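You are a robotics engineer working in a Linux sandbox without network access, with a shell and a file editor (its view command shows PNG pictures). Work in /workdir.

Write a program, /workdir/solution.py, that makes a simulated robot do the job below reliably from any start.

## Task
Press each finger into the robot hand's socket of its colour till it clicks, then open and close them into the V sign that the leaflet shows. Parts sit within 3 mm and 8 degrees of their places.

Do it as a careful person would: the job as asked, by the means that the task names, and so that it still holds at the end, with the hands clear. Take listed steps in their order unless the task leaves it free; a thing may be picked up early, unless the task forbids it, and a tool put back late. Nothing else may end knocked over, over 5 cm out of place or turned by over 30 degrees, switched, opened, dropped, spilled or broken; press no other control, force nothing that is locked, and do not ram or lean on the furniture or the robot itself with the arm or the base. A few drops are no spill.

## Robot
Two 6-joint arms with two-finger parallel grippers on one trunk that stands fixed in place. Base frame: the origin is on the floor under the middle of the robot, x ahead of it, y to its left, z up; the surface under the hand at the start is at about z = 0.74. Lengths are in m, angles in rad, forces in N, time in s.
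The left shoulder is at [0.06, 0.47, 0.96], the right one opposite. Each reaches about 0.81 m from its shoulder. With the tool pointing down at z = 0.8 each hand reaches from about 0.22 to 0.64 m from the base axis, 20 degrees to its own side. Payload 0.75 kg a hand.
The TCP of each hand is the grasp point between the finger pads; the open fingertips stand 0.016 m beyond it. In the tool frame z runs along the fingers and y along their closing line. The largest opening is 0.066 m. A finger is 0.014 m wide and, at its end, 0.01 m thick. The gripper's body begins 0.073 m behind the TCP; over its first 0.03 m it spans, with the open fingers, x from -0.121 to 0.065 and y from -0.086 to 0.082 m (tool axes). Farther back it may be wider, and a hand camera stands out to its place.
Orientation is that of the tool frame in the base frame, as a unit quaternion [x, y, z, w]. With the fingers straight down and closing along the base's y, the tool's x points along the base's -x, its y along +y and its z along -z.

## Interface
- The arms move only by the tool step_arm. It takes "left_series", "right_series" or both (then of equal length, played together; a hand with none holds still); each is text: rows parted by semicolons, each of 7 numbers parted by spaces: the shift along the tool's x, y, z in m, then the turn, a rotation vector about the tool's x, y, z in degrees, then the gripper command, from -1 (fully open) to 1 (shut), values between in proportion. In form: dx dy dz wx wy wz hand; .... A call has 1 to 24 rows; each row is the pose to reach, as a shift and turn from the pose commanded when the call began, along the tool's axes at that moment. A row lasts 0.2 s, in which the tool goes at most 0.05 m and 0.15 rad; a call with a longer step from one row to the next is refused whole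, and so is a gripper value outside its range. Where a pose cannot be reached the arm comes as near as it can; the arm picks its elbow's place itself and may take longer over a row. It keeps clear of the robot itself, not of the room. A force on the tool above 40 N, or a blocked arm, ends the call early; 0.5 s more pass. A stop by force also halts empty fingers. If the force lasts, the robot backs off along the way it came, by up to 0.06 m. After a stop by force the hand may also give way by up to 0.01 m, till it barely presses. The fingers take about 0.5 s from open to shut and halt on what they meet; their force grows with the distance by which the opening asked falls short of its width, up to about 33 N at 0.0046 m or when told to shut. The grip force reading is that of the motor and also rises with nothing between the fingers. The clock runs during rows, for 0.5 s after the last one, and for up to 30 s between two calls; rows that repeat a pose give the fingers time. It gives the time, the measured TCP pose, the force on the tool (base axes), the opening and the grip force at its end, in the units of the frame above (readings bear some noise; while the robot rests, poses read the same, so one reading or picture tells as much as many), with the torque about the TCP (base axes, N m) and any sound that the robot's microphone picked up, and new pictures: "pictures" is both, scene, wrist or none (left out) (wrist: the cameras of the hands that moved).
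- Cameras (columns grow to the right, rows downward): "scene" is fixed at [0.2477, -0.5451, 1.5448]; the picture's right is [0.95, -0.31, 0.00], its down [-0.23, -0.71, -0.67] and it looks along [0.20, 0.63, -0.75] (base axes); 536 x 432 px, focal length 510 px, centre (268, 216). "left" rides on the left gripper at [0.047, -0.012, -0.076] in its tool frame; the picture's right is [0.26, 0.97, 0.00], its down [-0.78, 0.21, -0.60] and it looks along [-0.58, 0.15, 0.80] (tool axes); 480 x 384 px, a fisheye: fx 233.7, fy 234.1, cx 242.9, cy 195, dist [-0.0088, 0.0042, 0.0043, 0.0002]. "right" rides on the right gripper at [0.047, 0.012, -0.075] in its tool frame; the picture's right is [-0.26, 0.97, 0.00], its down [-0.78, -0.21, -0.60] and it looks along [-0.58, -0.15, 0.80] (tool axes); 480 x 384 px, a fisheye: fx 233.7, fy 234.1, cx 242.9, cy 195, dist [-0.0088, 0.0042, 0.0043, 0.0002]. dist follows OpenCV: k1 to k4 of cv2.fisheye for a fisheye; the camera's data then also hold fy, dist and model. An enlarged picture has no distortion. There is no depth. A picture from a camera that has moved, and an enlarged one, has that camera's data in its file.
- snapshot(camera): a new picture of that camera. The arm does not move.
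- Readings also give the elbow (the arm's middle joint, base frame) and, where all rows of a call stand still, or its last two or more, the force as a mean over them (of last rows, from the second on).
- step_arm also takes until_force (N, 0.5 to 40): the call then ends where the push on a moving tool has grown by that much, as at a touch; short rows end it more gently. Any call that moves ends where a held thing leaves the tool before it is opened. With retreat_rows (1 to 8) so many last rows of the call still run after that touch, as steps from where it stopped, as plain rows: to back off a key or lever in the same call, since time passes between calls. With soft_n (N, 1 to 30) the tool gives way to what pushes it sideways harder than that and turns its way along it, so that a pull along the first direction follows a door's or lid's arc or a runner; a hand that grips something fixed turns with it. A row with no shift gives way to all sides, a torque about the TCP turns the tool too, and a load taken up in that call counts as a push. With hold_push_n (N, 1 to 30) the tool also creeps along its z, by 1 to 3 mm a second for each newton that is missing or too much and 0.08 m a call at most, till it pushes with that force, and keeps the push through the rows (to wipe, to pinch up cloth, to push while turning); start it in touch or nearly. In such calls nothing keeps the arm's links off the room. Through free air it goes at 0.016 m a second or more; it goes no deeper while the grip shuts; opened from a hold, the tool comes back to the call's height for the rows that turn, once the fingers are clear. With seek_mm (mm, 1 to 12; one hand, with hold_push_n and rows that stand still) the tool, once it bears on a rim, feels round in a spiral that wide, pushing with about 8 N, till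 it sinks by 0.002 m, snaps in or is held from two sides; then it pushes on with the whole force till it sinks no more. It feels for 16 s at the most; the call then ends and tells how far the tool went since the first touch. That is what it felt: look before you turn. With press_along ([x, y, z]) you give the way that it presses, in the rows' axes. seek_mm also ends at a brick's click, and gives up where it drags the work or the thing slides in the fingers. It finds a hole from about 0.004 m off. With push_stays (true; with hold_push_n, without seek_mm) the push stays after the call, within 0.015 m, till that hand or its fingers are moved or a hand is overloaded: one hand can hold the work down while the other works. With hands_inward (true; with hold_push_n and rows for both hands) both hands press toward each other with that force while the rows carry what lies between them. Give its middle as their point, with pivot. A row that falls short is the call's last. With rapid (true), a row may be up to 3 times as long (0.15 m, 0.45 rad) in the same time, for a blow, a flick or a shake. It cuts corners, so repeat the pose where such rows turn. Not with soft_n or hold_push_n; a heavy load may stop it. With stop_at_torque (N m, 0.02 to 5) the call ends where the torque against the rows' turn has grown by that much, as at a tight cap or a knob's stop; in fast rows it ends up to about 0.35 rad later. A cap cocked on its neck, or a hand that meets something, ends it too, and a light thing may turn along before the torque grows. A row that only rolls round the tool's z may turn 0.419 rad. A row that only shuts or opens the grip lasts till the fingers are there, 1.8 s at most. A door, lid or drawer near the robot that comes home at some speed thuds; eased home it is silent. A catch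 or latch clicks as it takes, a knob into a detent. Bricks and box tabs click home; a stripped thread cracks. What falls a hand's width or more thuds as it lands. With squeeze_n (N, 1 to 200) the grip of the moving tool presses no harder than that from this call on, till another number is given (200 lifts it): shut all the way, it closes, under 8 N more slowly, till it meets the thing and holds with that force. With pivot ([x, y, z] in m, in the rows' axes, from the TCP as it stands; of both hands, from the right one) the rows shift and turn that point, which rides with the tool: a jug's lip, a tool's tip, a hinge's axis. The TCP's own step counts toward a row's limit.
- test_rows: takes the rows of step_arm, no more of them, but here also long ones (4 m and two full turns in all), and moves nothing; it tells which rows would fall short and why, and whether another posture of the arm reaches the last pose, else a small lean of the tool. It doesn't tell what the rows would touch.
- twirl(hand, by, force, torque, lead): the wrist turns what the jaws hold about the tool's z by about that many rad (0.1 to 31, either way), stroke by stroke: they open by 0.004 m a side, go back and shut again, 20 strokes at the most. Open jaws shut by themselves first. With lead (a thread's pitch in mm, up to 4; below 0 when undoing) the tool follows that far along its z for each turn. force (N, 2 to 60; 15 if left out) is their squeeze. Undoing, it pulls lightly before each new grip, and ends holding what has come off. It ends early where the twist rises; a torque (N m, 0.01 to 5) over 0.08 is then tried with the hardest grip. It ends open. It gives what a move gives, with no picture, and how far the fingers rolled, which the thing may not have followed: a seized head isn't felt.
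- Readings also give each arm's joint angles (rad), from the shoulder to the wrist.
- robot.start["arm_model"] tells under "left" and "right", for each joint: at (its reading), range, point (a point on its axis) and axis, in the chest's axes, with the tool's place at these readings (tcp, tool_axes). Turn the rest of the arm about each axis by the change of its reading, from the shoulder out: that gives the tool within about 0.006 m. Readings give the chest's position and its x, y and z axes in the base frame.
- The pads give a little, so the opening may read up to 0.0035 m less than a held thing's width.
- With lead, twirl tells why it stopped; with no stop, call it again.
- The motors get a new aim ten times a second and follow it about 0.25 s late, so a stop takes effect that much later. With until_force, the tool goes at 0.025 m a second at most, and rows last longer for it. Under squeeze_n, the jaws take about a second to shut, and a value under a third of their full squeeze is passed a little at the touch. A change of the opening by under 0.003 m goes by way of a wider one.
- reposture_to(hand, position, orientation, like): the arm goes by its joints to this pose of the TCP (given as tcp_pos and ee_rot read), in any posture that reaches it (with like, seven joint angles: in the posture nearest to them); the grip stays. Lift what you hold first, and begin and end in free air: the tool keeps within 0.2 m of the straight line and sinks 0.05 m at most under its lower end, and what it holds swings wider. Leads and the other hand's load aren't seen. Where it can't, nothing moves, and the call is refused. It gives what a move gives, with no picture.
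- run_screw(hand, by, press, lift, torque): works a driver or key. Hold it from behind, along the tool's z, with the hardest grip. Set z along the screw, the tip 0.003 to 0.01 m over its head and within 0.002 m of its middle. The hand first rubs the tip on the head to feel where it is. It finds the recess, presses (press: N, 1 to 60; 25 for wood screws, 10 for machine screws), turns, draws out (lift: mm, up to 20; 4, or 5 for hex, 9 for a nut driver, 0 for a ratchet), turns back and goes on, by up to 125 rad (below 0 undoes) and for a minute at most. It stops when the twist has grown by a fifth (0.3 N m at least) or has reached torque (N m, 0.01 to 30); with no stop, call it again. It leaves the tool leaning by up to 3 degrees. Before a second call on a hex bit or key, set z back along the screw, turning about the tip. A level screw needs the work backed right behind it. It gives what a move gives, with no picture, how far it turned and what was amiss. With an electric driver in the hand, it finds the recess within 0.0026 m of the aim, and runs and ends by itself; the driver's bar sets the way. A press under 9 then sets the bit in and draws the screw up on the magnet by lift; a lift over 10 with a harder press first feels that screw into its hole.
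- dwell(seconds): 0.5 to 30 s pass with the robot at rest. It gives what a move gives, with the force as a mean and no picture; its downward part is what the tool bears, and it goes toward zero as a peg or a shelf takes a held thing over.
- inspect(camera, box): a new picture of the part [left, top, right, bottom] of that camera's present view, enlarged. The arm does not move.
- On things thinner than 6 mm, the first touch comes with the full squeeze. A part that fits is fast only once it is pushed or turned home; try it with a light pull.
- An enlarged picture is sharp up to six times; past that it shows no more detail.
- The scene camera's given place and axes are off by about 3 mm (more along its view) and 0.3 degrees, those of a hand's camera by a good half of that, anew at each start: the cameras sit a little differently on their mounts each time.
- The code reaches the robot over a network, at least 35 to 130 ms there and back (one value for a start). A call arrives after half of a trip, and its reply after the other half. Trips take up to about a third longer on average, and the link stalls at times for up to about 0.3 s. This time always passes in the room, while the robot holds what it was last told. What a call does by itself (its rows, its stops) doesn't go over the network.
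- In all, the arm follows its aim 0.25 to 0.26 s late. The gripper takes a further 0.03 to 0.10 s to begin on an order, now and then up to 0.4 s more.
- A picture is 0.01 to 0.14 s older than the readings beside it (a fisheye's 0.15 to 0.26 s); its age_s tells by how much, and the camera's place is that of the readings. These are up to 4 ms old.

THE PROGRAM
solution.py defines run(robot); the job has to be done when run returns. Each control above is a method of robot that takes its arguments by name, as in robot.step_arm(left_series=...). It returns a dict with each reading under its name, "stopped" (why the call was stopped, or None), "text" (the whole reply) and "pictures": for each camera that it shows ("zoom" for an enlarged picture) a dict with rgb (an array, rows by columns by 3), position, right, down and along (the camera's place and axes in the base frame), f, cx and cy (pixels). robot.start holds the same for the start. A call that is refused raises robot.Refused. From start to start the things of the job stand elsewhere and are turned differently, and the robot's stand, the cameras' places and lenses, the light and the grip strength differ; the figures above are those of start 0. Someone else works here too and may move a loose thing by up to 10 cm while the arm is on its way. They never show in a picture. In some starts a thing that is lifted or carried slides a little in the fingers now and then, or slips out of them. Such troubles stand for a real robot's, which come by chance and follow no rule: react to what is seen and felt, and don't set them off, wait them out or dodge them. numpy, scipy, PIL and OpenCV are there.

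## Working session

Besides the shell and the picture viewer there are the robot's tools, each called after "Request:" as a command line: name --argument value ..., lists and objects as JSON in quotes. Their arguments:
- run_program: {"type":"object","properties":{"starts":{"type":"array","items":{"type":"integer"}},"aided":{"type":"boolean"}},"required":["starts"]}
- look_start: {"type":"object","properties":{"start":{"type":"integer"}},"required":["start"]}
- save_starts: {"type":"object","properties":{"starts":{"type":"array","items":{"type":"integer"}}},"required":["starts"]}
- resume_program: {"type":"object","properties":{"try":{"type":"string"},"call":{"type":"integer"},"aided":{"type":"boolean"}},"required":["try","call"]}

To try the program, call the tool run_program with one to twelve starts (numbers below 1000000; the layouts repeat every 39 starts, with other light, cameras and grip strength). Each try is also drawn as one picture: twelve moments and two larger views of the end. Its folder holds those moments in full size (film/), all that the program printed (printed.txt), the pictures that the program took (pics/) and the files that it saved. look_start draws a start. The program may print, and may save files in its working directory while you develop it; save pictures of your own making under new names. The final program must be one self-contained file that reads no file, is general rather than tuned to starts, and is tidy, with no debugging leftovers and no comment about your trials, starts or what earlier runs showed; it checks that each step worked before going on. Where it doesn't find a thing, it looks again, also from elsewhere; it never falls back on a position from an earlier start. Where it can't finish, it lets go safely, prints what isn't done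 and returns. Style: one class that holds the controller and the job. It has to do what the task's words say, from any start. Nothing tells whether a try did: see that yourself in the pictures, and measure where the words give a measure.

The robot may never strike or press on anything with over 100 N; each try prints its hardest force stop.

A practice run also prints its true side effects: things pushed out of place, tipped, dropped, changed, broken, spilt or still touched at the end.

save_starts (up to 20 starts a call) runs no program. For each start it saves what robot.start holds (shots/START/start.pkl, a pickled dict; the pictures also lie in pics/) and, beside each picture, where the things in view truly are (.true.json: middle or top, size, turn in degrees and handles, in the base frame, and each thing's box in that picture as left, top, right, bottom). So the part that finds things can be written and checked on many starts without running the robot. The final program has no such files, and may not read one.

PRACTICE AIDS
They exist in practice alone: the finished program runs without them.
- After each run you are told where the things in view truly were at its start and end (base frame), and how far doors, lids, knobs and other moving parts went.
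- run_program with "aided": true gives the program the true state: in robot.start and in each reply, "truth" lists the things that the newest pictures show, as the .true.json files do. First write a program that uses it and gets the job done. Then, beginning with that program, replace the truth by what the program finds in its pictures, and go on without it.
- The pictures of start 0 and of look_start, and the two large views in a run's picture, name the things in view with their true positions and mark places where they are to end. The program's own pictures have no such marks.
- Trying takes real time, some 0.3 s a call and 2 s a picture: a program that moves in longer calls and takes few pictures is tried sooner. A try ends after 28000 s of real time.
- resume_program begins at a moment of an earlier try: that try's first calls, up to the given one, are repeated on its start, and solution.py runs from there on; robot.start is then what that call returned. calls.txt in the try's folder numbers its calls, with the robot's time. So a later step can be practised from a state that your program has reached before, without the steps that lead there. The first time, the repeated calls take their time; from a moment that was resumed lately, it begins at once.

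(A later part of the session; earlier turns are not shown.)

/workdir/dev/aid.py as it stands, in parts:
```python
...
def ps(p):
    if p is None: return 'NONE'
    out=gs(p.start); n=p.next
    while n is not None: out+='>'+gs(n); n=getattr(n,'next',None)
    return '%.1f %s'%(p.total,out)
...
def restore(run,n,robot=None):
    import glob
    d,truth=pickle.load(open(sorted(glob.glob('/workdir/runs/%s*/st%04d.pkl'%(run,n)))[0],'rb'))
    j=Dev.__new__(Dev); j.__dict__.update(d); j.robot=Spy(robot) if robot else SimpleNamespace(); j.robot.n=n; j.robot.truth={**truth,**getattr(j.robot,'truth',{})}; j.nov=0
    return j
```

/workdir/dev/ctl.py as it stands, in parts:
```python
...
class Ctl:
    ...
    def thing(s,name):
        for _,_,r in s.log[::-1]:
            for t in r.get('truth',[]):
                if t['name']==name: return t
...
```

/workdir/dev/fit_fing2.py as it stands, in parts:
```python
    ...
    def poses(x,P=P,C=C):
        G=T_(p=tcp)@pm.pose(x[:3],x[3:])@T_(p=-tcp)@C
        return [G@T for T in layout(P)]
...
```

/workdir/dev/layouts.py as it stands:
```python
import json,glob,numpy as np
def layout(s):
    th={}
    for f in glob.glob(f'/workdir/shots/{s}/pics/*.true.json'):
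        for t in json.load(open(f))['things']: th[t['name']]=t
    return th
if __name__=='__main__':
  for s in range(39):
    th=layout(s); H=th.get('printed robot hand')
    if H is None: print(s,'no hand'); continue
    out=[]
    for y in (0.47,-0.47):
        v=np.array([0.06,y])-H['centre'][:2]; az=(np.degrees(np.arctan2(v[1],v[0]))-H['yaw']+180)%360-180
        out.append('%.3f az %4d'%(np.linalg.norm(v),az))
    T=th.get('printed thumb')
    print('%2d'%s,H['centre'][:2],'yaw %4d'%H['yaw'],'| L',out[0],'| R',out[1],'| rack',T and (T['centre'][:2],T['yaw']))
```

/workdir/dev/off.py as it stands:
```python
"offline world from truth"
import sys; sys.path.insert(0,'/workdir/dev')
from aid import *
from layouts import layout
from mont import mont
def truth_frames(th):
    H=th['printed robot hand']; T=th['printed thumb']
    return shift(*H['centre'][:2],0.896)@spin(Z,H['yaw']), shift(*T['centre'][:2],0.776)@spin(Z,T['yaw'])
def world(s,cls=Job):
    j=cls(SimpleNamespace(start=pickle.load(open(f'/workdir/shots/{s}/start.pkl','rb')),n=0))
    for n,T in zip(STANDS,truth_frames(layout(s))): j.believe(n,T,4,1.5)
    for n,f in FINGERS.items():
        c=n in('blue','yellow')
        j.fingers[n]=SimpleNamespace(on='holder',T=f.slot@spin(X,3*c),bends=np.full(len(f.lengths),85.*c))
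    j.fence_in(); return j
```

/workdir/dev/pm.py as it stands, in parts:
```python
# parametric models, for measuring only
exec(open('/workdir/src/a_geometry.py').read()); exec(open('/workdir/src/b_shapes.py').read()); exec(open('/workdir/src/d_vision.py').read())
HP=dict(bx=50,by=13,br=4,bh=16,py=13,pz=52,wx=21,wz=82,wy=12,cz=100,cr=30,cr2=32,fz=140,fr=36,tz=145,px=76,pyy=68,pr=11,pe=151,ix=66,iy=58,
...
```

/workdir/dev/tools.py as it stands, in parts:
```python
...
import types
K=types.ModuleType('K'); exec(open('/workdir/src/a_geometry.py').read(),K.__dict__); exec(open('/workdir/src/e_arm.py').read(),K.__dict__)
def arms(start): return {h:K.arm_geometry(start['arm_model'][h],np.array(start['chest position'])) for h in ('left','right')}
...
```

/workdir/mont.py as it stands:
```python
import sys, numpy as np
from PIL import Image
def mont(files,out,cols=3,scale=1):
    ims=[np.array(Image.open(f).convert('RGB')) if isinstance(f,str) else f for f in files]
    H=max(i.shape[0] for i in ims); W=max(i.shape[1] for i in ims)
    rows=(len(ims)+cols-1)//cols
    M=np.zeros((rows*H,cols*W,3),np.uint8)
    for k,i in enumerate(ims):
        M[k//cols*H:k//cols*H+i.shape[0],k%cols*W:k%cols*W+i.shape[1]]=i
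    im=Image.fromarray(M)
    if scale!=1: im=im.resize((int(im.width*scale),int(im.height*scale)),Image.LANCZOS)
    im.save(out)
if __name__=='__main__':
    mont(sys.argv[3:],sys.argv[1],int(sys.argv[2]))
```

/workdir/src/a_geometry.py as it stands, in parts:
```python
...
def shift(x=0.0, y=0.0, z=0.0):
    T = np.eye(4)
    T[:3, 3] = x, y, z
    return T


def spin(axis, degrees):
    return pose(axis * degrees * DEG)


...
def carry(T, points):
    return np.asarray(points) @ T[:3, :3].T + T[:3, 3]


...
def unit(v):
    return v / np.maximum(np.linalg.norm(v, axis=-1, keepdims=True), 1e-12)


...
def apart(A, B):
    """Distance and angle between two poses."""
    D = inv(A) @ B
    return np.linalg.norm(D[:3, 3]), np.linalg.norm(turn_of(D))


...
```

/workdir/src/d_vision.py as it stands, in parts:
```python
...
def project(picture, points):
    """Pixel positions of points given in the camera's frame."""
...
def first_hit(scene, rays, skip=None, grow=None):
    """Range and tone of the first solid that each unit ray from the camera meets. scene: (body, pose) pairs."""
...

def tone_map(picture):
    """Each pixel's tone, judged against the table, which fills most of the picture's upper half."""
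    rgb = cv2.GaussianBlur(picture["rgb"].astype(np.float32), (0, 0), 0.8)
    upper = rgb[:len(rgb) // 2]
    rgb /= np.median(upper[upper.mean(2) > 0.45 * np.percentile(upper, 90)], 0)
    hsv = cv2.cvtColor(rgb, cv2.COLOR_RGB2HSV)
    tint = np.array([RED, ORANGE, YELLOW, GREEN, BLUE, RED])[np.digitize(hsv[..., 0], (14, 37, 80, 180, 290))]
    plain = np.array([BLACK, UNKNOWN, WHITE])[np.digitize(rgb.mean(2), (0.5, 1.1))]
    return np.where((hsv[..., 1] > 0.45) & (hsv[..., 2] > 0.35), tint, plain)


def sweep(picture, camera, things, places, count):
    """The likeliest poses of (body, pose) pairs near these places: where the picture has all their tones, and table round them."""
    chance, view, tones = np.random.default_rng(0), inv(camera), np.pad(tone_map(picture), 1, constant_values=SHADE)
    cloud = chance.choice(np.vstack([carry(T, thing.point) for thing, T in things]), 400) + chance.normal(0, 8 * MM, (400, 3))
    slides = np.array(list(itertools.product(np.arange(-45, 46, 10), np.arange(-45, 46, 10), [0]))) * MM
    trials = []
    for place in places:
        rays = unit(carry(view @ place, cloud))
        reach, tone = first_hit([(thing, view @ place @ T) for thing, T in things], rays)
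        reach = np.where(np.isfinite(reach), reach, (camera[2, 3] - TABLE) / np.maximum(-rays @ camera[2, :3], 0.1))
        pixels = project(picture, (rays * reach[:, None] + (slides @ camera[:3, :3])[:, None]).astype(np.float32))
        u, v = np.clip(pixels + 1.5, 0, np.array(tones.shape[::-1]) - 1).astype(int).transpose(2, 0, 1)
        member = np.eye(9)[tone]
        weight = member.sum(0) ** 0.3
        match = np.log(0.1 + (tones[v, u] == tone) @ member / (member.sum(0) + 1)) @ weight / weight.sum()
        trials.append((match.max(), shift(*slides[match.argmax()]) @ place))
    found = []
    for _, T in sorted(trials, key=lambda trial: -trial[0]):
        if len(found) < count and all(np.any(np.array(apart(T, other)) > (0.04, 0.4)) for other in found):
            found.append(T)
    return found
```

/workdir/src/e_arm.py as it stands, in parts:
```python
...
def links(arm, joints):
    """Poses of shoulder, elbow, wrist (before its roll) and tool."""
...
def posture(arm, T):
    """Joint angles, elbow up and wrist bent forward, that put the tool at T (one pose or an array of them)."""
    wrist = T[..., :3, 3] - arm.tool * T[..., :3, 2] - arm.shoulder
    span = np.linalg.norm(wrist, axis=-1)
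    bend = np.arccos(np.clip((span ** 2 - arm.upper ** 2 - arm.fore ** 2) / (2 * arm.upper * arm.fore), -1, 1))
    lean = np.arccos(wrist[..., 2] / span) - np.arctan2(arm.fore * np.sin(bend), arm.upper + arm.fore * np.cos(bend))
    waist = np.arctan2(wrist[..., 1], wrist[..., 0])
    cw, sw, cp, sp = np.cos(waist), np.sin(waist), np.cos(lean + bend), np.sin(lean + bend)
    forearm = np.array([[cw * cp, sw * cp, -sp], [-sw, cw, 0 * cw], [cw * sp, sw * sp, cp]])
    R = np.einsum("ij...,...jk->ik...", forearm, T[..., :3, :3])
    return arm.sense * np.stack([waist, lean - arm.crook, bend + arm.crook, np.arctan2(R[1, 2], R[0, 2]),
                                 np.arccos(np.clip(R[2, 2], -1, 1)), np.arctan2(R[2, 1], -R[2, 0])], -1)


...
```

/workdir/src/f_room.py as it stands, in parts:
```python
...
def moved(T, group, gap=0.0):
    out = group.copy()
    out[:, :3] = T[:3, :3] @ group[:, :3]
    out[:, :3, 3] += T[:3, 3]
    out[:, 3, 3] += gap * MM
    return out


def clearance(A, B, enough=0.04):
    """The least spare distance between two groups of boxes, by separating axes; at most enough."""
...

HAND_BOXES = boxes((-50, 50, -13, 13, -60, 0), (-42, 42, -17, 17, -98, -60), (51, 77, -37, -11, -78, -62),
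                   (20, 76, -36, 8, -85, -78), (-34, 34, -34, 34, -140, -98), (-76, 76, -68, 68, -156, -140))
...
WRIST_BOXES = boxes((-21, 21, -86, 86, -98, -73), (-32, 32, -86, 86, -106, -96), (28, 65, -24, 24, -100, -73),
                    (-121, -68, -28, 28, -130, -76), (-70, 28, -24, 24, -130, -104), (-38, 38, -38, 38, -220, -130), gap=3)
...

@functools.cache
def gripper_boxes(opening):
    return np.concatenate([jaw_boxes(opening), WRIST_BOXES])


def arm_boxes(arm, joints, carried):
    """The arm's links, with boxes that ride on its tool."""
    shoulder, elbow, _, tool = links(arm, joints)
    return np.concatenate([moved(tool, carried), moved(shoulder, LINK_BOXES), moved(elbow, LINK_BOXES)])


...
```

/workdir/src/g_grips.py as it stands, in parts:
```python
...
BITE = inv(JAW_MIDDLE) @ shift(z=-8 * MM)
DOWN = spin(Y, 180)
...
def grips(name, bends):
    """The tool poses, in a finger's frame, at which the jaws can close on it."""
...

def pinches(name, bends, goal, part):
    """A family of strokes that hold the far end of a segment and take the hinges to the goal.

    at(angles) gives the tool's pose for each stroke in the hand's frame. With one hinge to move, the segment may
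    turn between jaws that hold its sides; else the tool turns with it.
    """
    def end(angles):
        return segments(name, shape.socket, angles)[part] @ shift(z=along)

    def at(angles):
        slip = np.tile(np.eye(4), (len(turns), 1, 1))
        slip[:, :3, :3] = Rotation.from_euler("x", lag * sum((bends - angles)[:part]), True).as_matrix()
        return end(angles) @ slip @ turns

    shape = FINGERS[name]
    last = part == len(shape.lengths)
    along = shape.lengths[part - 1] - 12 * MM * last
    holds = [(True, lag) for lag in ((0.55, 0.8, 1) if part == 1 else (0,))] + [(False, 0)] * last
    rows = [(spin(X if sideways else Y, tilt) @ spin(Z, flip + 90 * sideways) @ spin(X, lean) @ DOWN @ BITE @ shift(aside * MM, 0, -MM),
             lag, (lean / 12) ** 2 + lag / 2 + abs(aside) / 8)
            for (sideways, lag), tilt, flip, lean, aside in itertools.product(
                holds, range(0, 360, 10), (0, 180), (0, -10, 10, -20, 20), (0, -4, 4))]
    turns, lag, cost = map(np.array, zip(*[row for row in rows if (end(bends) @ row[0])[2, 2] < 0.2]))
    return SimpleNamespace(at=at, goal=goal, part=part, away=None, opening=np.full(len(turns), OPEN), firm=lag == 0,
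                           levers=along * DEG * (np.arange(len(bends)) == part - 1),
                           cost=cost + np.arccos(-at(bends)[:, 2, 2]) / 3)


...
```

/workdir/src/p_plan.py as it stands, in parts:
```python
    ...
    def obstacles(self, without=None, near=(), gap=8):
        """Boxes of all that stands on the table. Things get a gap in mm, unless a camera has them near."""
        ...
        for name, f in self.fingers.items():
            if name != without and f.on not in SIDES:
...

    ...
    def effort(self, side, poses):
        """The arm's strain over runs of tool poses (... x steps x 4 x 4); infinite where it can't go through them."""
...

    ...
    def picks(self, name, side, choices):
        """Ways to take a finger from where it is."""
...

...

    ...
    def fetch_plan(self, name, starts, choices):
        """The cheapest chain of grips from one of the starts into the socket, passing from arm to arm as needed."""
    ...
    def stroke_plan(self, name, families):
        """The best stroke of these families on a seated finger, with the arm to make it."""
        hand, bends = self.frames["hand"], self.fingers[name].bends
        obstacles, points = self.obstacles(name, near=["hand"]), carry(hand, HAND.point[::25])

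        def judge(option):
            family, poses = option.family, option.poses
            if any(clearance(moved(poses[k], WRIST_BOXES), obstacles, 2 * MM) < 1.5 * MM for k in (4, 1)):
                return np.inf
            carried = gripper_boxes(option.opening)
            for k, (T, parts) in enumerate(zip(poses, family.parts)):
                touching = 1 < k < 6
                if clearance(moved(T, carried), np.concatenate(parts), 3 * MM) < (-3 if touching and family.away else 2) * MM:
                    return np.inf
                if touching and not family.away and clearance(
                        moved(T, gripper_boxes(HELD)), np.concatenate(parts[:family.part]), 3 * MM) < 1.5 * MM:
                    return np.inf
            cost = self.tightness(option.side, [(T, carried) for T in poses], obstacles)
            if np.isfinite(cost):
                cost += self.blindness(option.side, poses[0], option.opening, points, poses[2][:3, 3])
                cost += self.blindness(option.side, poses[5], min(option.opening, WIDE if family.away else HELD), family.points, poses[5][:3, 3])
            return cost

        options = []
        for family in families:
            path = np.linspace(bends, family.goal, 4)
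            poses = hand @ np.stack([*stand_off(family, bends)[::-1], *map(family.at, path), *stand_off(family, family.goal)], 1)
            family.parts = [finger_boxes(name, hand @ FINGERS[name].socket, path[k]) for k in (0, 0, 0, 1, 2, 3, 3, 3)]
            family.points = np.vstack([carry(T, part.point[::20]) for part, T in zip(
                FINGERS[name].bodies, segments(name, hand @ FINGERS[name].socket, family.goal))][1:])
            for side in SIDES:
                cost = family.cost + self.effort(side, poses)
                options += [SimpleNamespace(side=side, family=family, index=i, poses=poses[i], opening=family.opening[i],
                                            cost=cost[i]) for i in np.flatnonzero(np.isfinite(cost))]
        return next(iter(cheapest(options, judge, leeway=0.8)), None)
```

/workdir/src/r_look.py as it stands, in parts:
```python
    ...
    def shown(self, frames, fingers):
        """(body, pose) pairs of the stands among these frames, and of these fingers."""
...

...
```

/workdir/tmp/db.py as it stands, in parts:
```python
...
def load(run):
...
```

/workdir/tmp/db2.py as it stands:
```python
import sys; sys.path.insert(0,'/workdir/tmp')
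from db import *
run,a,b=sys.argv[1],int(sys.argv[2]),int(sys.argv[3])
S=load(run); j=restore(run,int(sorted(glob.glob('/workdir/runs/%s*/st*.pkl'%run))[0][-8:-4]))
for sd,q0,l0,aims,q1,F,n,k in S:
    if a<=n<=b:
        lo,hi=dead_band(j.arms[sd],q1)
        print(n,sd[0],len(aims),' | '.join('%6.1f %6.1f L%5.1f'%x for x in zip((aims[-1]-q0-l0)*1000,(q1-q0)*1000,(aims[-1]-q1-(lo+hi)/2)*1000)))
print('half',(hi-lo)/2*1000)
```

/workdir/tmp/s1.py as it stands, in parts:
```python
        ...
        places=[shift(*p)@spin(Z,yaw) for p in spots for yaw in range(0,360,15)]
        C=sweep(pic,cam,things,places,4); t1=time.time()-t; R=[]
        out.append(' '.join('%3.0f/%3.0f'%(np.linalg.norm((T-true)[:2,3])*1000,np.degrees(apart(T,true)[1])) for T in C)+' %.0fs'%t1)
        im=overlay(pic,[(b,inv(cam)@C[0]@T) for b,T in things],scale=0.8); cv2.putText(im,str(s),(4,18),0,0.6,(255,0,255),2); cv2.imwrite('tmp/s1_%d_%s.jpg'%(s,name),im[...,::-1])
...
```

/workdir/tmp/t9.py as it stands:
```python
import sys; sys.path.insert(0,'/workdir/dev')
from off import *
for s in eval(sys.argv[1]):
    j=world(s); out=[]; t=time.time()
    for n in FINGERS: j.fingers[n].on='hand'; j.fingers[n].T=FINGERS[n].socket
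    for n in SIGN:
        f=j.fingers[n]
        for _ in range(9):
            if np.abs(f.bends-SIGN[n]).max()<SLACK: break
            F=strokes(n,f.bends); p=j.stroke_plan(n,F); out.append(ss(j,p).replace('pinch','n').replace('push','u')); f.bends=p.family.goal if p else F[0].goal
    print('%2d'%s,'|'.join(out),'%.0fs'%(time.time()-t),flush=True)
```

View /workdir/tmp/tm.png

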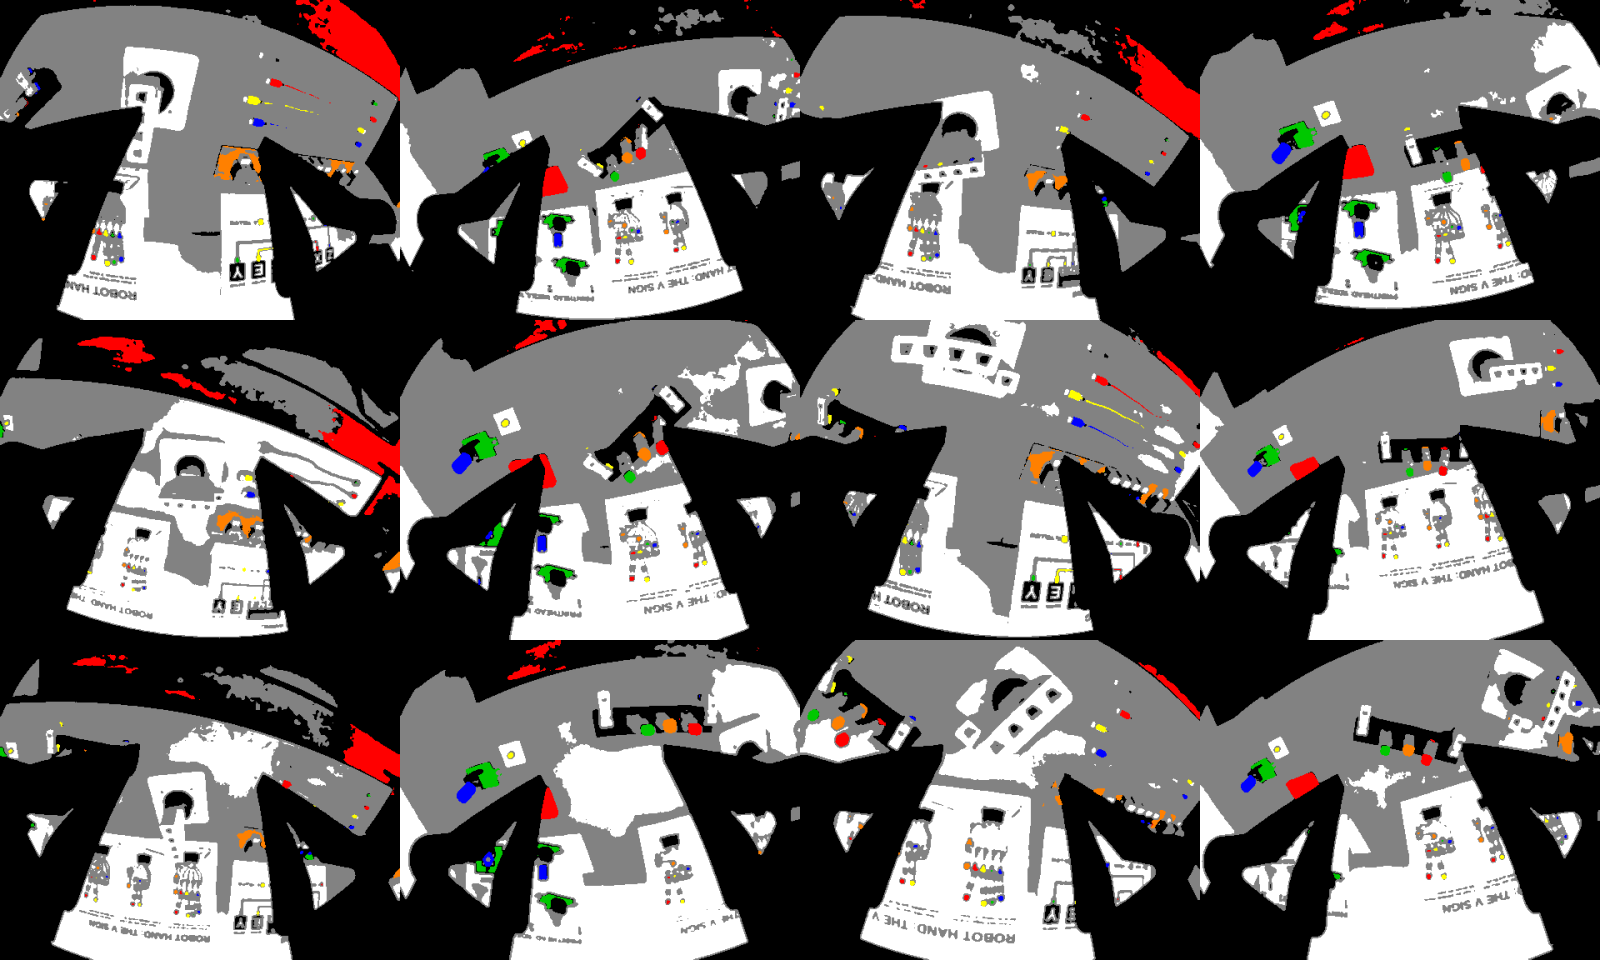

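```bash
cd /workdir; python3 - <<'E'
p='/workdir/src/d_vision.py'; s=open(p).read()
i=s.index('def tone_map(')
s=s[:i]+'''def sweep(picture, camera, things, places, count):
    """The likeliest poses of (body, pose) pairs near these places: where the picture has all their tones, and table round them."""
    chance, view = np.random.default_rng(0), inv(camera)
    rgb = np.pad(cv2.GaussianBlur(picture["rgb"].astype(np.float32), (0, 0), 0.8), [(1, 1), (1, 1), (0, 0)])
    hue, purity, value = cv2.split(cv2.cvtColor(rgb, cv2.COLOR_RGB2HSV))
    tints = np.array([RED, ORANGE, YELLOW, GREEN, BLUE, RED])[np.digitize(hue, (14, 37, 80, 180, 290))]
    tints *= (purity > 0.45) & (value > 0.25 * np.percentile(value, 90))
    cloud = chance.choice(np.vstack([carry(T, thing.point) for thing, T in things]), 400) + chance.normal(0, 8 * MM, (400, 3))
    slides = np.array(list(itertools.product(np.arange(-45, 46, 10), np.arange(-45, 46, 10), [0]))) * MM
    trials = []
    for place in places:
        rays = unit(carry(view @ place, cloud))
        reach, tone = first_hit([(thing, view @ place @ T) for thing, T in things], rays)
        reach = np.where(np.isfinite(reach), reach, (camera[2, 3] - TABLE) / np.maximum(-rays @ camera[2, :3], 0.1))
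        pixels = project(picture, (rays * reach[:, None] + (slides @ camera[:3, :3])[:, None]).astype(np.float32))
        u, v = np.clip(pixels + 1.5, 0, np.array(value.shape[::-1]) - 1).astype(int).transpose(2, 0, 1)
        level = value[v, u] / (np.percentile(value[v, u][:, tone == UNKNOWN], 60, axis=1, keepdims=True) + 1)
        seen = np.select([tints[v, u] > 0, level == 0, level < 0.5, level > 1.08], [tints[v, u], SHADE, BLACK, WHITE], UNKNOWN)
        member = np.eye(9)[tone]
        weight = member.sum(0) ** 0.3
        match = np.log(0.1 + (seen == tone) @ member / (member.sum(0) + 1)) @ weight / weight.sum()
        trials.append((match.max(), shift(*slides[match.argmax()]) @ place))
    found = []
    for _, T in sorted(trials, key=lambda trial: -trial[0]):
        if len(found) < count and all(np.any(np.array(apart(T, other)) > (0.04, 0.4)) for other in found):
            found.append(T)
    return found
'''
open(p,'w').write(s)
p='/workdir/tmp/s1.py'; s=open(p).read()
s=s.replace("places,4)","places,40)").replace("""out.append(' '.join('%3.0f/%3.0f'%(np.linalg.norm((T-true)[:2,3])*1000,np.degrees(apart(T,true)[1])) for T in C)+' %.0fs'%t1)""",
"""E=np.array([(np.linalg.norm((T-true)[:2,3])*1000,np.degrees(apart(T,true)[1])) for T in C]); ok=np.flatnonzero((E[:,0]<45)&(np.minimum(E[:,1],180-E[:,1] if name=='hand' else 99)<16)); out.append('%s rank %s %s'%(name,ok[:3],E[ok[:1]].round()))""")
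open(p,'w').write(s)
E
export OMP_NUM_THREADS=1 OPENBLAS_NUM_THREADS=1; (timeout 560 python3 tmp/s1.py 'range(0,20)' > tmp/o1.txt & timeout 560 python3 tmp/s1.py 'range(20,39)' > tmp/o2.txt; wait); cat tmp/o1.txt tmp/o2.txt
```

```text
 0 hand rank [1 2 8] [[ 27. 177.]] || holder rank [0] [[11.  4.]]
 1 hand rank [17] [[ 25. 171.]] || holder rank [0] [[9. 6.]]
 2 hand rank [ 2 21] [[27. 11.]] || holder rank [0] [[3. 9.]]
 3 hand rank [0 1] [[ 22. 177.]] || holder rank [0] [[2. 5.]]
 4 hand rank [10 11 22] [[30. 15.]] || holder rank [0] [[14.  1.]]
 5 hand rank [0 1] [[ 11. 176.]] || holder rank [0] [[21.  7.]]
 6 hand rank [0 1] [[20.  6.]] || holder rank [0] [[13.  6.]]
 7 hand rank [ 0  5 23] [[10.  3.]] || holder rank [0] [[8. 4.]]
 8 hand rank [ 4 25] [[5. 1.]] || holder rank [0] [[11.  7.]]
 9 hand rank [5 7] [[  9. 174.]] || holder rank [0] [[28.  3.]]
10 hand rank [0 1 3] [[17.  7.]] || holder rank [0] [[24.  6.]]
11 hand rank [1 3] [[24.  8.]] || holder rank [0] [[16.  4.]]
12 hand rank [2 7] [[ 11. 179.]] || holder rank [0] [[17.  3.]]
13 hand rank [0 8] [[22. 12.]] || holder rank [0] [[12.  4.]]
14 hand rank [0 4] [[ 33. 175.]] || holder rank [0] [[2. 1.]]
15 hand rank [3 6] [[ 44. 175.]] || holder rank [0] [[25.  0.]]
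16 hand rank [ 6 16] [[13.  2.]] || holder rank [0] [[6. 3.]]
17 hand rank [ 0  5 15] [[ 26. 172.]] || holder rank [] []
18 hand rank [10 36] [[11.  0.]] || holder rank [0] [[16.  9.]]
19 hand rank [5] [[3. 6.]] || holder rank [0] [[12.  2.]]
20 hand rank [ 0  1 10] [[ 25. 176.]] || holder rank [0] [[34.  9.]]
21 hand rank [11 15] [[12.  6.]] || holder rank [0] [[8. 2.]]
22 hand rank [0 1] [[ 16. 177.]] || holder rank [0] [[17.  1.]]
23 hand rank [2 5] [[ 12. 173.]] || holder rank [0] [[23.  9.]]
24 hand rank [0 4] [[6. 6.]] || holder rank [0] [[15.  9.]]
25 hand rank [0 1 3] [[16. 11.]] || holder rank [0] [[9. 8.]]
26 hand rank [0 2] [[ 19. 170.]] || holder rank [0] [[11.  7.]]
27 hand rank [0 1] [[ 4. 10.]] || holder rank [0] [[9. 1.]]
28 hand rank [0 1] [[ 37. 178.]] || holder rank [0] [[17.  1.]]
29 hand rank [0] [[ 12. 178.]] || holder rank [0] [[11.  1.]]
30 hand rank [0 1] [[ 18. 169.]] || holder rank [0] [[7. 3.]]
31 hand rank [ 4 20] [[14.  4.]] || holder rank [] []
32 hand rank [ 0  1 17] [[3. 7.]] || holder rank [0] [[18.  3.]]
33 hand rank [ 0  4 12] [[26.  1.]] || holder rank [0] [[22.  7.]]
34 hand rank [ 0  1 21] [[5. 4.]] || holder rank [0] [[7. 6.]]
35 hand rank [4 8] [[ 37. 175.]] || holder rank [0] [[24.  3.]]
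36 hand rank [0 1] [[8. 9.]] || holder rank [0] [[14.  3.]]
37 hand rank [9] [[ 15. 168.]] || holder rank [0] [[15.  6.]]
38 hand rank [] [] || holder rank [0] [[19.  5.]]
```

```bash
cd /workdir; export OMP_NUM_THREADS=1 OPENBLAS_NUM_THREADS=1; (timeout 500 python3 -m cProfile -s cumtime tmp/t9.py '[5]' > tmp/o1.txt & cat > tmp/t10.py <<'E'
import sys; sys.path.insert(0,'/workdir/dev')
from off import *
for s in eval(sys.argv[1]):
    j=world(s); out=[]
    for n in ['blue','yellow','green','red','orange']:
        t=time.time(); ch=grips(n,j.fingers[n].bends); t1=time.time()
        st=[o for side in SIDES for o in j.picks(n,side,ch)]; t2=time.time()
        p=j.fetch_plan(n,st,ch); out.append('%s %d/%d %s %.1f+%.1f+%.1fs'%(n,len(st),len(ch),ps(p),t1-t,t2-t1,time.time()-t2))
        j.fingers[n].on='hand'; j.fingers[n].T=FINGERS[n].socket
    print(s,' | '.join(out))
E
timeout 500 python3 -m cProfile -s cumtime tmp/t10.py '[5,12,7]' > tmp/o2.txt; wait); for f in tmp/o1.txt tmp/o2.txt; do head -32 $f | cut -c1-330 | grep -v '^$' | head -26; done
```

```text
 5 4.2 L t9@-144 nx1 55,85|NONE|3.1 R t60@-140w u2 1,1|1.8 L t32@119w u2 70,0|3.6 L t9@144 nx2 30,45|5.6 R t92@-139 ny2 30,70|6.7 L t14@-23 nx2 30,86|2.0 L t45@140w u1 86,86|NONE 85s
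         20514234 function calls (20498736 primitive calls) in 88.091 seconds
   Ordered by: cumulative time
   ncalls  tottime  percall  cumtime  percall filename:lineno(function)
    426/1    0.006    0.000   88.093   88.093 {built-in method builtins.exec}
        1    0.030    0.030   88.093   88.093 t9.py:1(<module>)
        9    0.430    0.048   62.763    6.974 SOL:1048(stroke_plan)
        9    0.478    0.053   56.143    6.238 SOL:821(cheapest)
    52157    1.007    0.000   55.578    0.001 SOL:1053(judge)
   128392   29.813    0.000   46.260    0.000 SOL:575(clearance)
    52237    0.069    0.000   26.448    0.001 {built-in method builtins.any}
   116099    0.418    0.000   26.425    0.000 SOL:1055(<genexpr>)
        9    0.001    0.000   22.058    2.451 SOL:765(strokes)
       59    0.027    0.000   22.058    0.374 SOL:771(offer)
       51    2.531    0.050   21.855    0.429 SOL:699(pinches)
   607420    2.698    0.000   13.513    0.000 SOL:33(spin)
   679262    3.001    0.000   12.433    0.000 SOL:19(pose)
     4852    0.100    0.000   11.441    0.002 SOL:942(tightness)
   120237    0.529    0.000   10.485    0.000 SOL:705(end)
   120876    2.557    0.000    9.325    0.000 SOL:175(segments)
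  1013460    7.214    0.000    7.214    0.000 {method 'reduce' of 'numpy.ufunc' objects}
    12091    1.558    0.000    6.367    0.001 SOL:499(posture)
   679262    6.321    0.000    6.321    0.000 {Rodrigues}
      118    0.030    0.000    5.201    0.044 SOL:936(effort)
   135809    3.777    0.000    5.074    0.000 _index_tricks_impl.py:344(__getitem__)
   493826    0.478    0.000    5.000    0.000 {method 'sum' of 'numpy.ndarray' objects}
5 blue 75/222 5.1 Rk1x45>Lk0x-20 0.4+0.4+2.4s | yellow 32/254 6.0 Rk1x45>Lk0x-30 0.5+0.5+2.3s | green 62/383 6.1 Re2y-17>Ls1y53 0.8+0.8+5.7s | red 29/353 10.1 Re2y12>Ls1y-78>Rc0y-180>Lk1x-10 0.4+0.5+11.7s | orange 115/474 NONE 0.6+0.8+0.8s
12 blue 0/222 NONE 0.4+0.2+2.2s | yellow 27/254 3.2 Lk1x25 0.4+0.4+0.1s | green 76/383 4.2 Le2x30 0.5+0.7+1.0s | red 22/353 5.3 Re2y12>Ls1y82 0.5+0.5+1.7s | orange 111/474 4.9 Le1y40 0.5+0.7+1.2s
7 blue 52/222 3.6 Lk1x25 0.3+0.4+0.2s | yellow 21/254 9.8 Rk1x5>Lk0x-90>Rk1x85>Lk0x0 0.4+0.3+6.2s | green 61/383 3.5 Rs1y43 0.5+0.6+0.2s | red 37/353 3.4 Re2y32 0.4+0.5+0.2s | orange 124/474 4.5 Rs1x50 0.6+0.8+1.3s
         9926349 function calls (9910789 primitive calls) in 57.055 seconds
   Ordered by: cumulative time
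   ncalls  tottime  percall  cumtime  percall filename:lineno(function)
    426/1    0.007    0.000   57.057   57.057 {built-in method builtins.exec}
        1    0.018    0.018   57.057   57.057 t10.py:1(<module>)
       15    0.133    0.009   36.827    2.455 SOL:1022(fetch_plan)
3170/3115    0.301    0.000   36.549    0.012 SOL:821(cheapest)
    53092   13.714    0.000   21.797    0.000 SOL:575(clearance)
      896    0.161    0.000   15.526    0.017 SOL:979(rate)
    18762    0.304    0.000   15.241    0.001 SOL:936(effort)
     5811    0.026    0.000   14.921    0.003 SOL:1024(judge)
       55    0.230    0.004   13.872    0.252 SOL:1006(meeting)
    30607    3.706    0.000   13.801    0.000 SOL:499(posture)
      299    0.099    0.000   13.111    0.044 {built-in method builtins.sum}
    32816    0.527    0.000   12.343    0.000 SOL:674(squeeze_between)
      165    0.389    0.002   12.210    0.074 SOL:1017(<genexpr>)
    27005    0.058    0.000   11.377    0.000 SOL:1042(<lambda>)
     5032    0.087    0.000   10.574    0.002 SOL:942(tightness)
      866    0.033    0.000   10.097    0.012 SOL:994(places)
     4544    0.033    0.000    9.827    0.002 SOL:984(<lambda>)
       30    0.013    0.000    7.942    0.265 SOL:986(picks)
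    31111    0.034    0.000    7.446    0.000 einsumfunc.py:1057(einsum)
    31111    7.412    0.000    7.412    0.000 {built-in method numpy._core._multiarray_umath.c_einsum}
```

```bash
cd /workdir; python3 - <<'E'
def sub(p,a,b):
    p='/workdir/src/'+p; s=open(p).read(); assert s.count(a)==1,(p,a,s.count(a)); open(p,'w').write(s.replace(a,b))
sub('g_grips.py','''    rows = [(spin(X if sideways else Y, tilt) @ spin(Z, flip + 90 * sideways) @ spin(X, lean) @ DOWN @ BITE @ shift(aside * MM, 0, -MM),
             lag, (lean / 12) ** 2 + lag / 2 + abs(aside) / 8)
            for (sideways, lag), tilt, flip, lean, aside in itertools.product(
                holds, range(0, 360, 10), (0, 180), (0, -10, 10, -20, 20), (0, -4, 4))]
    turns, lag, cost = map(np.array, zip(*[row for row in rows if (end(bends) @ row[0])[2, 2] < 0.2]))
''','''    turns, lag, cost = map(np.concatenate, zip(*[pinch_holds(*hold) for hold in holds]))
    from_above = (end(bends) @ turns)[:, 2, 2] < 0.2
    turns, lag, cost = turns[from_above], lag[from_above], cost[from_above]
''')
sub('g_grips.py','''def pinches(name''','''@functools.cache
def pinch_holds(sideways, lag):
    """Tool poses round a segment with the jaws on its sides or on its front and back, each with this lag and a cost."""
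    rows = [(spin(X if sideways else Y, tilt) @ spin(Z, flip + 90 * sideways) @ spin(X, lean) @ DOWN @ BITE @ shift(aside * MM, 0, -MM),
             lag, (lean / 12) ** 2 + lag / 2 + abs(aside) / 8)
            for tilt, flip, lean, aside in itertools.product(range(0, 360, 10), (0, 180), (0, -10, 10, -20, 20), (0, -4, 4))]
    return [np.array(column) for column in zip(*rows)]


def pinches(name''')
sub('f_room.py','''HAND_BOXES =''','''def unpierced(poses, group, points):
    """Indices of the poses at which a group of unturned boxes has none of the points in it: a quick first test."""
    local = np.einsum("nji,npj->inp", poses[:, :3, :3], points - poses[:, None, :3, 3], optimize=True).astype(np.float32)
    left = np.arange(len(poses))
    for box in group.astype(np.float32):
        free = ~np.all([np.abs(local[k] - box[k, 3]) < box[3, k] + box[3, 3] for k in range(3)], 0).any(1)
        local, left = local[:, free], left[free]
    return left


HAND_BOXES =''')
sub('e_arm.py','''    forearm = np.array([[cw * cp, sw * cp, -sp], [-sw, cw, 0 * cw], [cw * sp, sw * sp, cp]])
    R = np.einsum("ij...,...jk->ik...", forearm, T[..., :3, :3])
''','''    x, y, z = np.moveaxis(T[..., :3, :3], (-2, -1), (0, 1))
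    R = np.array([cp * (cw * x + sw * y) - sp * z, cw * y - sw * x, sp * (cw * x + sw * y) + cp * z])
''')
sub('p_plan.py','''            if any(clearance(moved(poses[k], WRIST_BOXES), obstacles, 2 * MM) < 1.5 * MM for k in (4, 1)):
                return np.inf
            carried = gripper_boxes(option.opening)
''','''            carried = gripper_boxes(option.opening)
''')
sub('p_plan.py','''            for side in SIDES:
                cost = family.cost + self.effort(side, poses)
                options += [SimpleNamespace(side=side, family=family, index=i, poses=poses[i], opening=family.opening[i],
                                            cost=cost[i]) for i in np.flatnonzero(np.isfinite(cost))]
''','''            for side in SIDES:
                cost = family.cost + self.effort(side, poses)
                for opening in set(family.opening):
                    able = np.flatnonzero(np.isfinite(cost) & (family.opening == opening))
                    for k in (5, 2):
                        able = able[unpierced(poses[able, k], gripper_boxes(opening)[::-1], others)]
                    options += [SimpleNamespace(side=side, family=family, index=i, poses=poses[i], opening=opening, cost=cost[i])
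                                for i in able]
''')
sub('p_plan.py','''        obstacles, points = self.obstacles(name, near=["hand"]), carry(hand, HAND.point[::25])
''','''        obstacles, points = self.obstacles(name, near=["hand"]), carry(hand, HAND.point[::25])
        others = np.vstack([carry(T, thing.point[::45]) for thing, T in self.shown(
            {"hand": hand}, {other: f for other, f in self.fingers.items() if f.on == "hand" and other != name})])
''')
E
export OMP_NUM_THREADS=1 OPENBLAS_NUM_THREADS=1; (timeout 500 python3 -m cProfile -s cumtime tmp/t9.py '[5,3]' > tmp/o1.txt & timeout 500 python3 tmp/t10.py '[5,7]' > tmp/o2.txt; wait); for f in tmp/o1.txt tmp/o2.txt; do head -32 $f | cut -c1-330 | grep -v '^$' | head -22; done
```

```text
 5 4.2 L t9@-144 nx1 55,85|NONE|3.1 R t60@-140w u2 1,1|1.8 L t32@119w u2 70,0|3.6 L t9@144 nx2 30,45|5.6 R t92@-139 ny2 30,70|6.7 L t14@-23 nx2 30,86|2.0 L t45@140w u1 86,86|NONE 41s
 3 1.3 L t17@-114 nx1 45,85|2.7 L t21@108 nx2 50,40|0.8 L t23@106 nx2 50,8|2.6 R t60@-59s u2 1,1|1.5 L t10@159s u2 70,0|2.4 R t99@-58 ny2 30,86|1.6 L t20@-160w u1 86,86|3.3 R t45@-59w u1 86 36s
         4799961 function calls (4784454 primitive calls) in 82.181 seconds
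   Ordered by: cumulative time
   ncalls  tottime  percall  cumtime  percall filename:lineno(function)
    426/1    0.008    0.000   82.184   82.184 {built-in method builtins.exec}
        1    0.034    0.034   82.184   82.184 t9.py:1(<module>)
       17    0.746    0.044   75.591    4.447 SOL:1065(stroke_plan)
      516   12.693    0.025   52.158    0.101 SOL:594(unpierced)
      964    0.022    0.000   37.911    0.039 einsumfunc.py:1057(einsum)
      964   37.795    0.039   37.795    0.039 {built-in method numpy._core._multiarray_umath.c_einsum}
       17    0.069    0.004   14.805    0.871 SOL:838(cheapest)
     6564    0.345    0.000   14.663    0.002 SOL:1072(judge)
    25609    6.601    0.000   10.366    0.000 SOL:575(clearance)
     1575    0.055    0.000    6.592    0.004 SOL:959(tightness)
      226    0.060    0.000    5.490    0.024 SOL:953(effort)
     5476    3.958    0.001    5.255    0.001 SOL:499(posture)
   235358    4.444    0.000    4.444    0.000 {method 'reduce' of 'numpy.ufunc' objects}
    534/1    0.006    0.000    3.006    3.006 <frozen importlib._bootstrap>:1349(_find_and_load)
    533/1    0.004    0.000    3.006    3.006 <frozen importlib._bootstrap>:1304(_find_and_load_unlocked)
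    511/1    0.004    0.000    3.006    3.006 <frozen importlib._bootstrap>:911(_load_unlocked)
    411/1    0.002    0.000    3.006    3.006 <frozen importlib._bootstrap_external>:1017(exec_module)
5 blue 75/222 5.1 Rk1x45>Lk0x-20 0.6+0.7+1.8s | yellow 32/254 6.0 Rk1x45>Lk0x-30 0.5+0.5+1.7s | green 62/383 6.1 Re2y-17>Ls1y53 0.6+0.7+3.5s | red 29/353 10.1 Re2y12>Ls1y-78>Rc0y-180>Lk1x-10 0.3+0.4+7.4s | orange 115/474 NONE 0.4+0.7+0.6s
7 blue 52/222 3.6 Lk1x25 0.3+0.3+0.1s | yellow 21/254 9.8 Rk1x5>Lk0x-90>Rk1x85>Lk0x0 0.3+0.3+5.0s | green 61/383 3.5 Rs1y43 0.6+0.8+0.2s | red 37/353 3.4 Re2y32 0.6+0.7+0.2s | orange 124/474 4.5 Rs1x50 0.7+1.2+1.9s
```

```bash
cd /workdir; cat > tmp/ed.py <<'E'
def sub(p,a,b):
    p='/workdir/src/'+p; s=open(p).read(); assert s.count(a)==1,(p,a,s.count(a)); open(p,'w').write(s.replace(a,b))
E
python3 - <<'E'
import sys; sys.path.insert(0,'/workdir/tmp')
from ed import sub
sub('f_room.py','''    local = np.einsum("nji,npj->inp", poses[:, :3, :3], points - poses[:, None, :3, 3], optimize=True).astype(np.float32)
    left = np.arange(len(poses))
    for box in group.astype(np.float32):
        free = ~np.all([np.abs(local[k] - box[k, 3]) < box[3, k] + box[3, 3] for k in range(3)], 0).any(1)
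        local, left = local[:, free], left[free]
    return left
''','''    axes = poses[:, :3, :3].transpose(2, 0, 1)
    local = (axes @ points.T - (axes * poses[:, :3, 3]).sum(2, keepdims=True)).astype(np.float32)
    free = np.ones(len(poses), bool)
    for box in group.astype(np.float32):
        x, y, z = [np.abs(local[k] - box[k, 3]) < box[3, k] + box[3, 3] for k in range(3)]
        free &= ~(x & y & z).any(1)
    return np.flatnonzero(free)
''')
sub('p_plan.py','''                        able = able[unpierced(poses[able, k], gripper_boxes(opening)[::-1], others)]
''','''                        able = able[unpierced(poses[able, k], gripper_boxes(opening), others)]
''')
sub('p_plan.py','''thing.point[::45]) for thing, T in self.shown(
            {"hand": hand}, {other: f for other, f in self.fingers.items() if f.on == "hand" and other != name})])
''','''thing.point[::70]) for thing, T in self.shown(
            {"hand": hand}, {other: f for other, f in self.fingers.items() if f.on == "hand" and other != name})])
        log(len(others)) if name=='orange' else 0
''')
E
export OMP_NUM_THREADS=1 OPENBLAS_NUM_THREADS=1; (timeout 500 python3 -m cProfile -s cumtime tmp/t9.py '[5,3]' > tmp/o1.txt ); for f in tmp/o1.txt; do head -32 $f | cut -c1-330 | grep -v '^$' | head -22; done
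```

```text
171
 5 4.2 L t9@-144 nx1 55,85|NONE|3.1 R t60@-140w u2 1,1|1.8 L t32@119w u2 70,0|3.6 L t9@144 nx2 30,45|5.6 R t92@-139 ny2 30,70|6.7 L t14@-23 nx2 30,86|2.0 L t45@140w u1 86,86|NONE 17s
171
 3 1.3 L t17@-114 nx1 45,85|2.7 L t21@108 nx2 50,40|0.8 L t23@106 nx2 50,8|2.6 R t60@-59s u2 1,1|1.5 L t10@159s u2 70,0|2.4 R t99@-58 ny2 30,86|1.6 L t20@-160w u1 86,86|3.3 R t45@-59w u1 86 12s
         4839669 function calls (4824161 primitive calls) in 32.746 seconds
   Ordered by: cumulative time
   ncalls  tottime  percall  cumtime  percall filename:lineno(function)
    426/1    0.005    0.000   32.748   32.748 {built-in method builtins.exec}
        1    0.030    0.030   32.748   32.748 t9.py:1(<module>)
       17    0.664    0.039   28.321    1.666 SOL:1066(stroke_plan)
       17    0.072    0.004   14.544    0.856 SOL:839(cheapest)
     6861    0.349    0.000   14.406    0.002 SOL:1074(judge)
    27174    6.467    0.000   10.162    0.000 SOL:575(clearance)
     1682    0.055    0.000    6.522    0.004 SOL:960(tightness)
      516    5.422    0.011    6.231    0.012 SOL:594(unpierced)
      226    0.057    0.000    4.838    0.021 SOL:954(effort)
     5796    3.529    0.001    4.758    0.001 SOL:499(posture)
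   236212    3.281    0.000    3.281    0.000 {method 'reduce' of 'numpy.ufunc' objects}
    534/1    0.004    0.000    1.828    1.828 <frozen importlib._bootstrap>:1349(_find_and_load)
    533/1    0.003    0.000    1.828    1.828 <frozen importlib._bootstrap>:1304(_find_and_load_unlocked)
    511/1    0.002    0.000    1.827    1.827 <frozen importlib._bootstrap>:911(_load_unlocked)
    411/1    0.001    0.000    1.827    1.827 <frozen importlib._bootstrap_external>:1017(exec_module)
```

```bash
cd /workdir; sed -i "/log(len(others))/d" src/p_plan.py; grep -n 'stroke green' runs/024_start1/trace.txt | tail -1; n=$(grep -n 'stroke green' runs/024_start1/trace.txt | tail -1 | cut -d: -f1); tail -n +$n runs/024_start1/trace.txt | sed 's/ | err.*$//' | grep -v '^>' | cut -c1-150 | sed -n 14,50p
```

```text
1032:> stroke green [call 620]
  ov245 L hand+green  share 0.76 n 1636 gre 0.77 x 0.1 -0.0 0.1 0.3 -0.3 -0.2 -0.2 0.4
       green hand bends [33.1 83.5] true [32.5, 83.9]
  #632 t=1062 L rows 4 p [0.4691 0.0852 0.9794] F [0.7, 0.1, 2.0] w 65.5 ff 0.1
  ov246 L hand+green  share 0.75 n 2726 gre 0.64 x 0.1 0.1 -0.1 -0.5 0.0 0.6 -0.2 2.0
       green hand bends [32.8 85.5] true [32.5, 83.9]
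  #634 t=1064 L rows 6 p [0.454  0.0783 0.9764] F [8.4, -5.9, 1.3] w 66.0 ff 0.0
  ov247 L hand+green  share 0.74 n 1941 gre 0.78 x -0.1 0.1 0.3 -0.1 -0.3 0.5 -5.7 -2.3
       green hand bends [41.  82.7] true [40.4, 83.9]
      reach 9.0 done 3.7 of 29.2
  #636 t=1067 L rows 5 p [0.4472 0.0733 0.973 ] F [3.8, -1.5, 1.6] w 66.0 ff 0.4
  ov248 L hand+green  share 0.72 n 1821 gre 0.83 x 0.0 -0.1 0.0 -0.0 0.2 0.2 -0.5 0.5
       green hand bends [54.4 82.7] true [53.8, 83.9]
      reach 9.0 done 4.0 of 20.5
  #638 t=1069 L rows 5 p [0.4399 0.0688 0.9607] F [0.8, -1.4, 3.8] w 65.8 ff 0.0
  ov249 L hand+green  share 0.72 n 1716 gre 0.90 x -0.0 0.1 0.1 -0.0 0.0 -1.0 7.8 -0.2
       green hand bends [76.  81.9] true [75.0, 83.9]
      reach 9.0 done -1.0 of 6.5
  #640 t=1070 L rows 4 p [0.4356 0.0677 0.9501] F [-3.8, 4.5, 0.1] w 65.7 ff 0.2
  ov250 L hand+green  share 0.72 n 1581 gre 0.83 x 0.1 -0.1 0.2 -0.5 -0.3 0.0 8.3 0.9
       green hand bends [92.6 82.5] true [92.9, 83.9]
      reach 5.4 done -6.4 of -4.3
  #642 t=1072 L rows 2 p [0.4355 0.0676 0.9499] F [-3.4, 4.2, -0.1] w 66.0 ff 0.7
  #643 t=1074 L rows 8 p [0.4261 0.072  0.979 ] F [4.0, -1.5, -2.1] w 66.0 ff 0.1
  ov251 L hand+green  share 0.75 n 1686 gre 0.79 x -0.0 0.0 -0.1 0.3 -0.1 1.2 1.3 -0.7
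       green hand bends [93.8 81.7] true [93.0, 83.9]
plan green [94. 82.] NONE 6s
Traceback (most recent call last):
  File "solution.py", line 15, in run
    for n in SIGN: j.pose_finger(n)
                   ~~~~~~~~~~~~~^^^
  File "/workdir/dev/aid.py", line 52, in g
    log('>',n,*[x for x in a if isinstance(x,(str,int,float))],'[call %d]'%s.robot.n); s.dump(); return f(s,*a,**k)
                                                                                                        ~^^^^^^^^^^
  File "SOL", line 1451, in pose_finger
    raise Setback("no way to reach the %s finger" % name)
aid.Setback: no way to reach the green finger
```

```bash
cd /workdir; python3 tmp/db2.py 024_start1 632 642; python3 - <<'E'
import sys; sys.path.insert(0,'/workdir/tmp')
from db import *
S=load('024_start1'); j=restore('024_start1',620)
for sd,q0,l0,aims,q1,F,n,k in S:
    if 632<=n<=642:
        arm=j.arms[sd]; print(n,'l0',(l0*1000).round(0),'aimlead',((aims[-1]-q1)*1000).round(0),'p0',links(arm,q0)[-1][:3,3].round(4),'aim',links(arm,aims[-1])[-1][:3,3].round(4),'p1',links(arm,q1)[-1][:3,3].round(4))
E
```

```text
632 l 4   -2.4    0.2 L -2.7 |   23.6   23.2 L 19.5 |    2.9    2.9 L  6.0 |    3.3    1.6 L  2.7 |  -22.3  -21.4 L -1.0 |   -2.0   -1.6 L -1.9
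634 l 6   34.3   31.4 L  0.8 |  -58.8  -23.7 L-15.8 |   48.2   49.3 L  4.9 |  -11.7  -11.9 L  1.1 |  -28.3  -30.3 L  1.1 |   35.4   29.7 L  4.2
636 l 5   16.9   17.3 L  0.5 |   19.3   -1.0 L  4.5 |   20.5   12.4 L 12.9 |   -5.1   -7.1 L  3.0 |  -17.9   -9.1 L -7.7 |   26.8   29.7 L -1.4
638 l 5   15.5   18.9 L -2.9 |   21.8    1.3 L 25.0 |   26.8   39.6 L -6.8 |   -6.8  -11.5 L  5.8 |  -28.8  -42.0 L 10.4 |   18.8   23.8 L -6.4
640 l 4    6.3    5.1 L -0.8 |    9.1   12.8 L 17.1 |   10.3   10.3 L -5.9 |    2.7    6.5 L -2.8 |   -8.0   -2.5 L -2.8 |    4.6    2.3 L  0.8
642 l 2    0.0   -0.3 L -0.5 |    0.0    1.0 L 16.0 |    0.0   -1.4 L -4.6 |    0.0    1.7 L -4.5 |    0.0    1.8 L -4.6 |    0.0   -0.9 L  1.7
half [ 2.     20.7058  6.      1.      2.75    1.5   ]
632 l0 [-0. -2.  1.  1. -1. -2.] aimlead [-3. -1.  1.  3. -2. -2.] p0 [0.4664 0.0965 0.9876] aim [0.4699 0.0943 0.9758] p1 [0.469  0.0936 0.9752]
634 l0 [-2. -1.  1.  1. -2. -2.] aimlead [  1. -37.  -0.   1.  -0.   4.] p0 [0.469  0.0936 0.9752] aim [0.4532 0.0867 0.9924] p1 [0.4542 0.0867 0.9723]
636 l0 [  1. -37.  -0.   1.  -0.   2.] aimlead [  0. -16.   8.   3.  -9.  -1.] p0 [0.4542 0.0867 0.9723] aim [0.4467 0.0814 0.9756] p1 [0.4475 0.0816 0.969 ]
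638 l0 [  0. -16.   1.   1.  -4.  -1.] aimlead [ -3.   4. -12.   6.   9.  -6.] p0 [0.4475 0.0816 0.969 ] aim [0.4416 0.0766 0.958 ] p1 [0.4403 0.077  0.9567]
640 l0 [ -2.   0. -11.   1.   2.  -2.] aimlead [ -1.  -4. -11.  -3.  -4.   1.] p0 [0.4403 0.077  0.9567] aim [0.4391 0.074  0.9524] p1 [0.436  0.076  0.9462]
642 l0 [ -1.  -4. -11.  -3.  -4.   1.] aimlead [ -1.  -5. -10.  -5.  -6.   2.] p0 [0.436  0.076  0.9462] aim [0.4391 0.074  0.9524] p1 [0.4359 0.0759 0.946 ]
```

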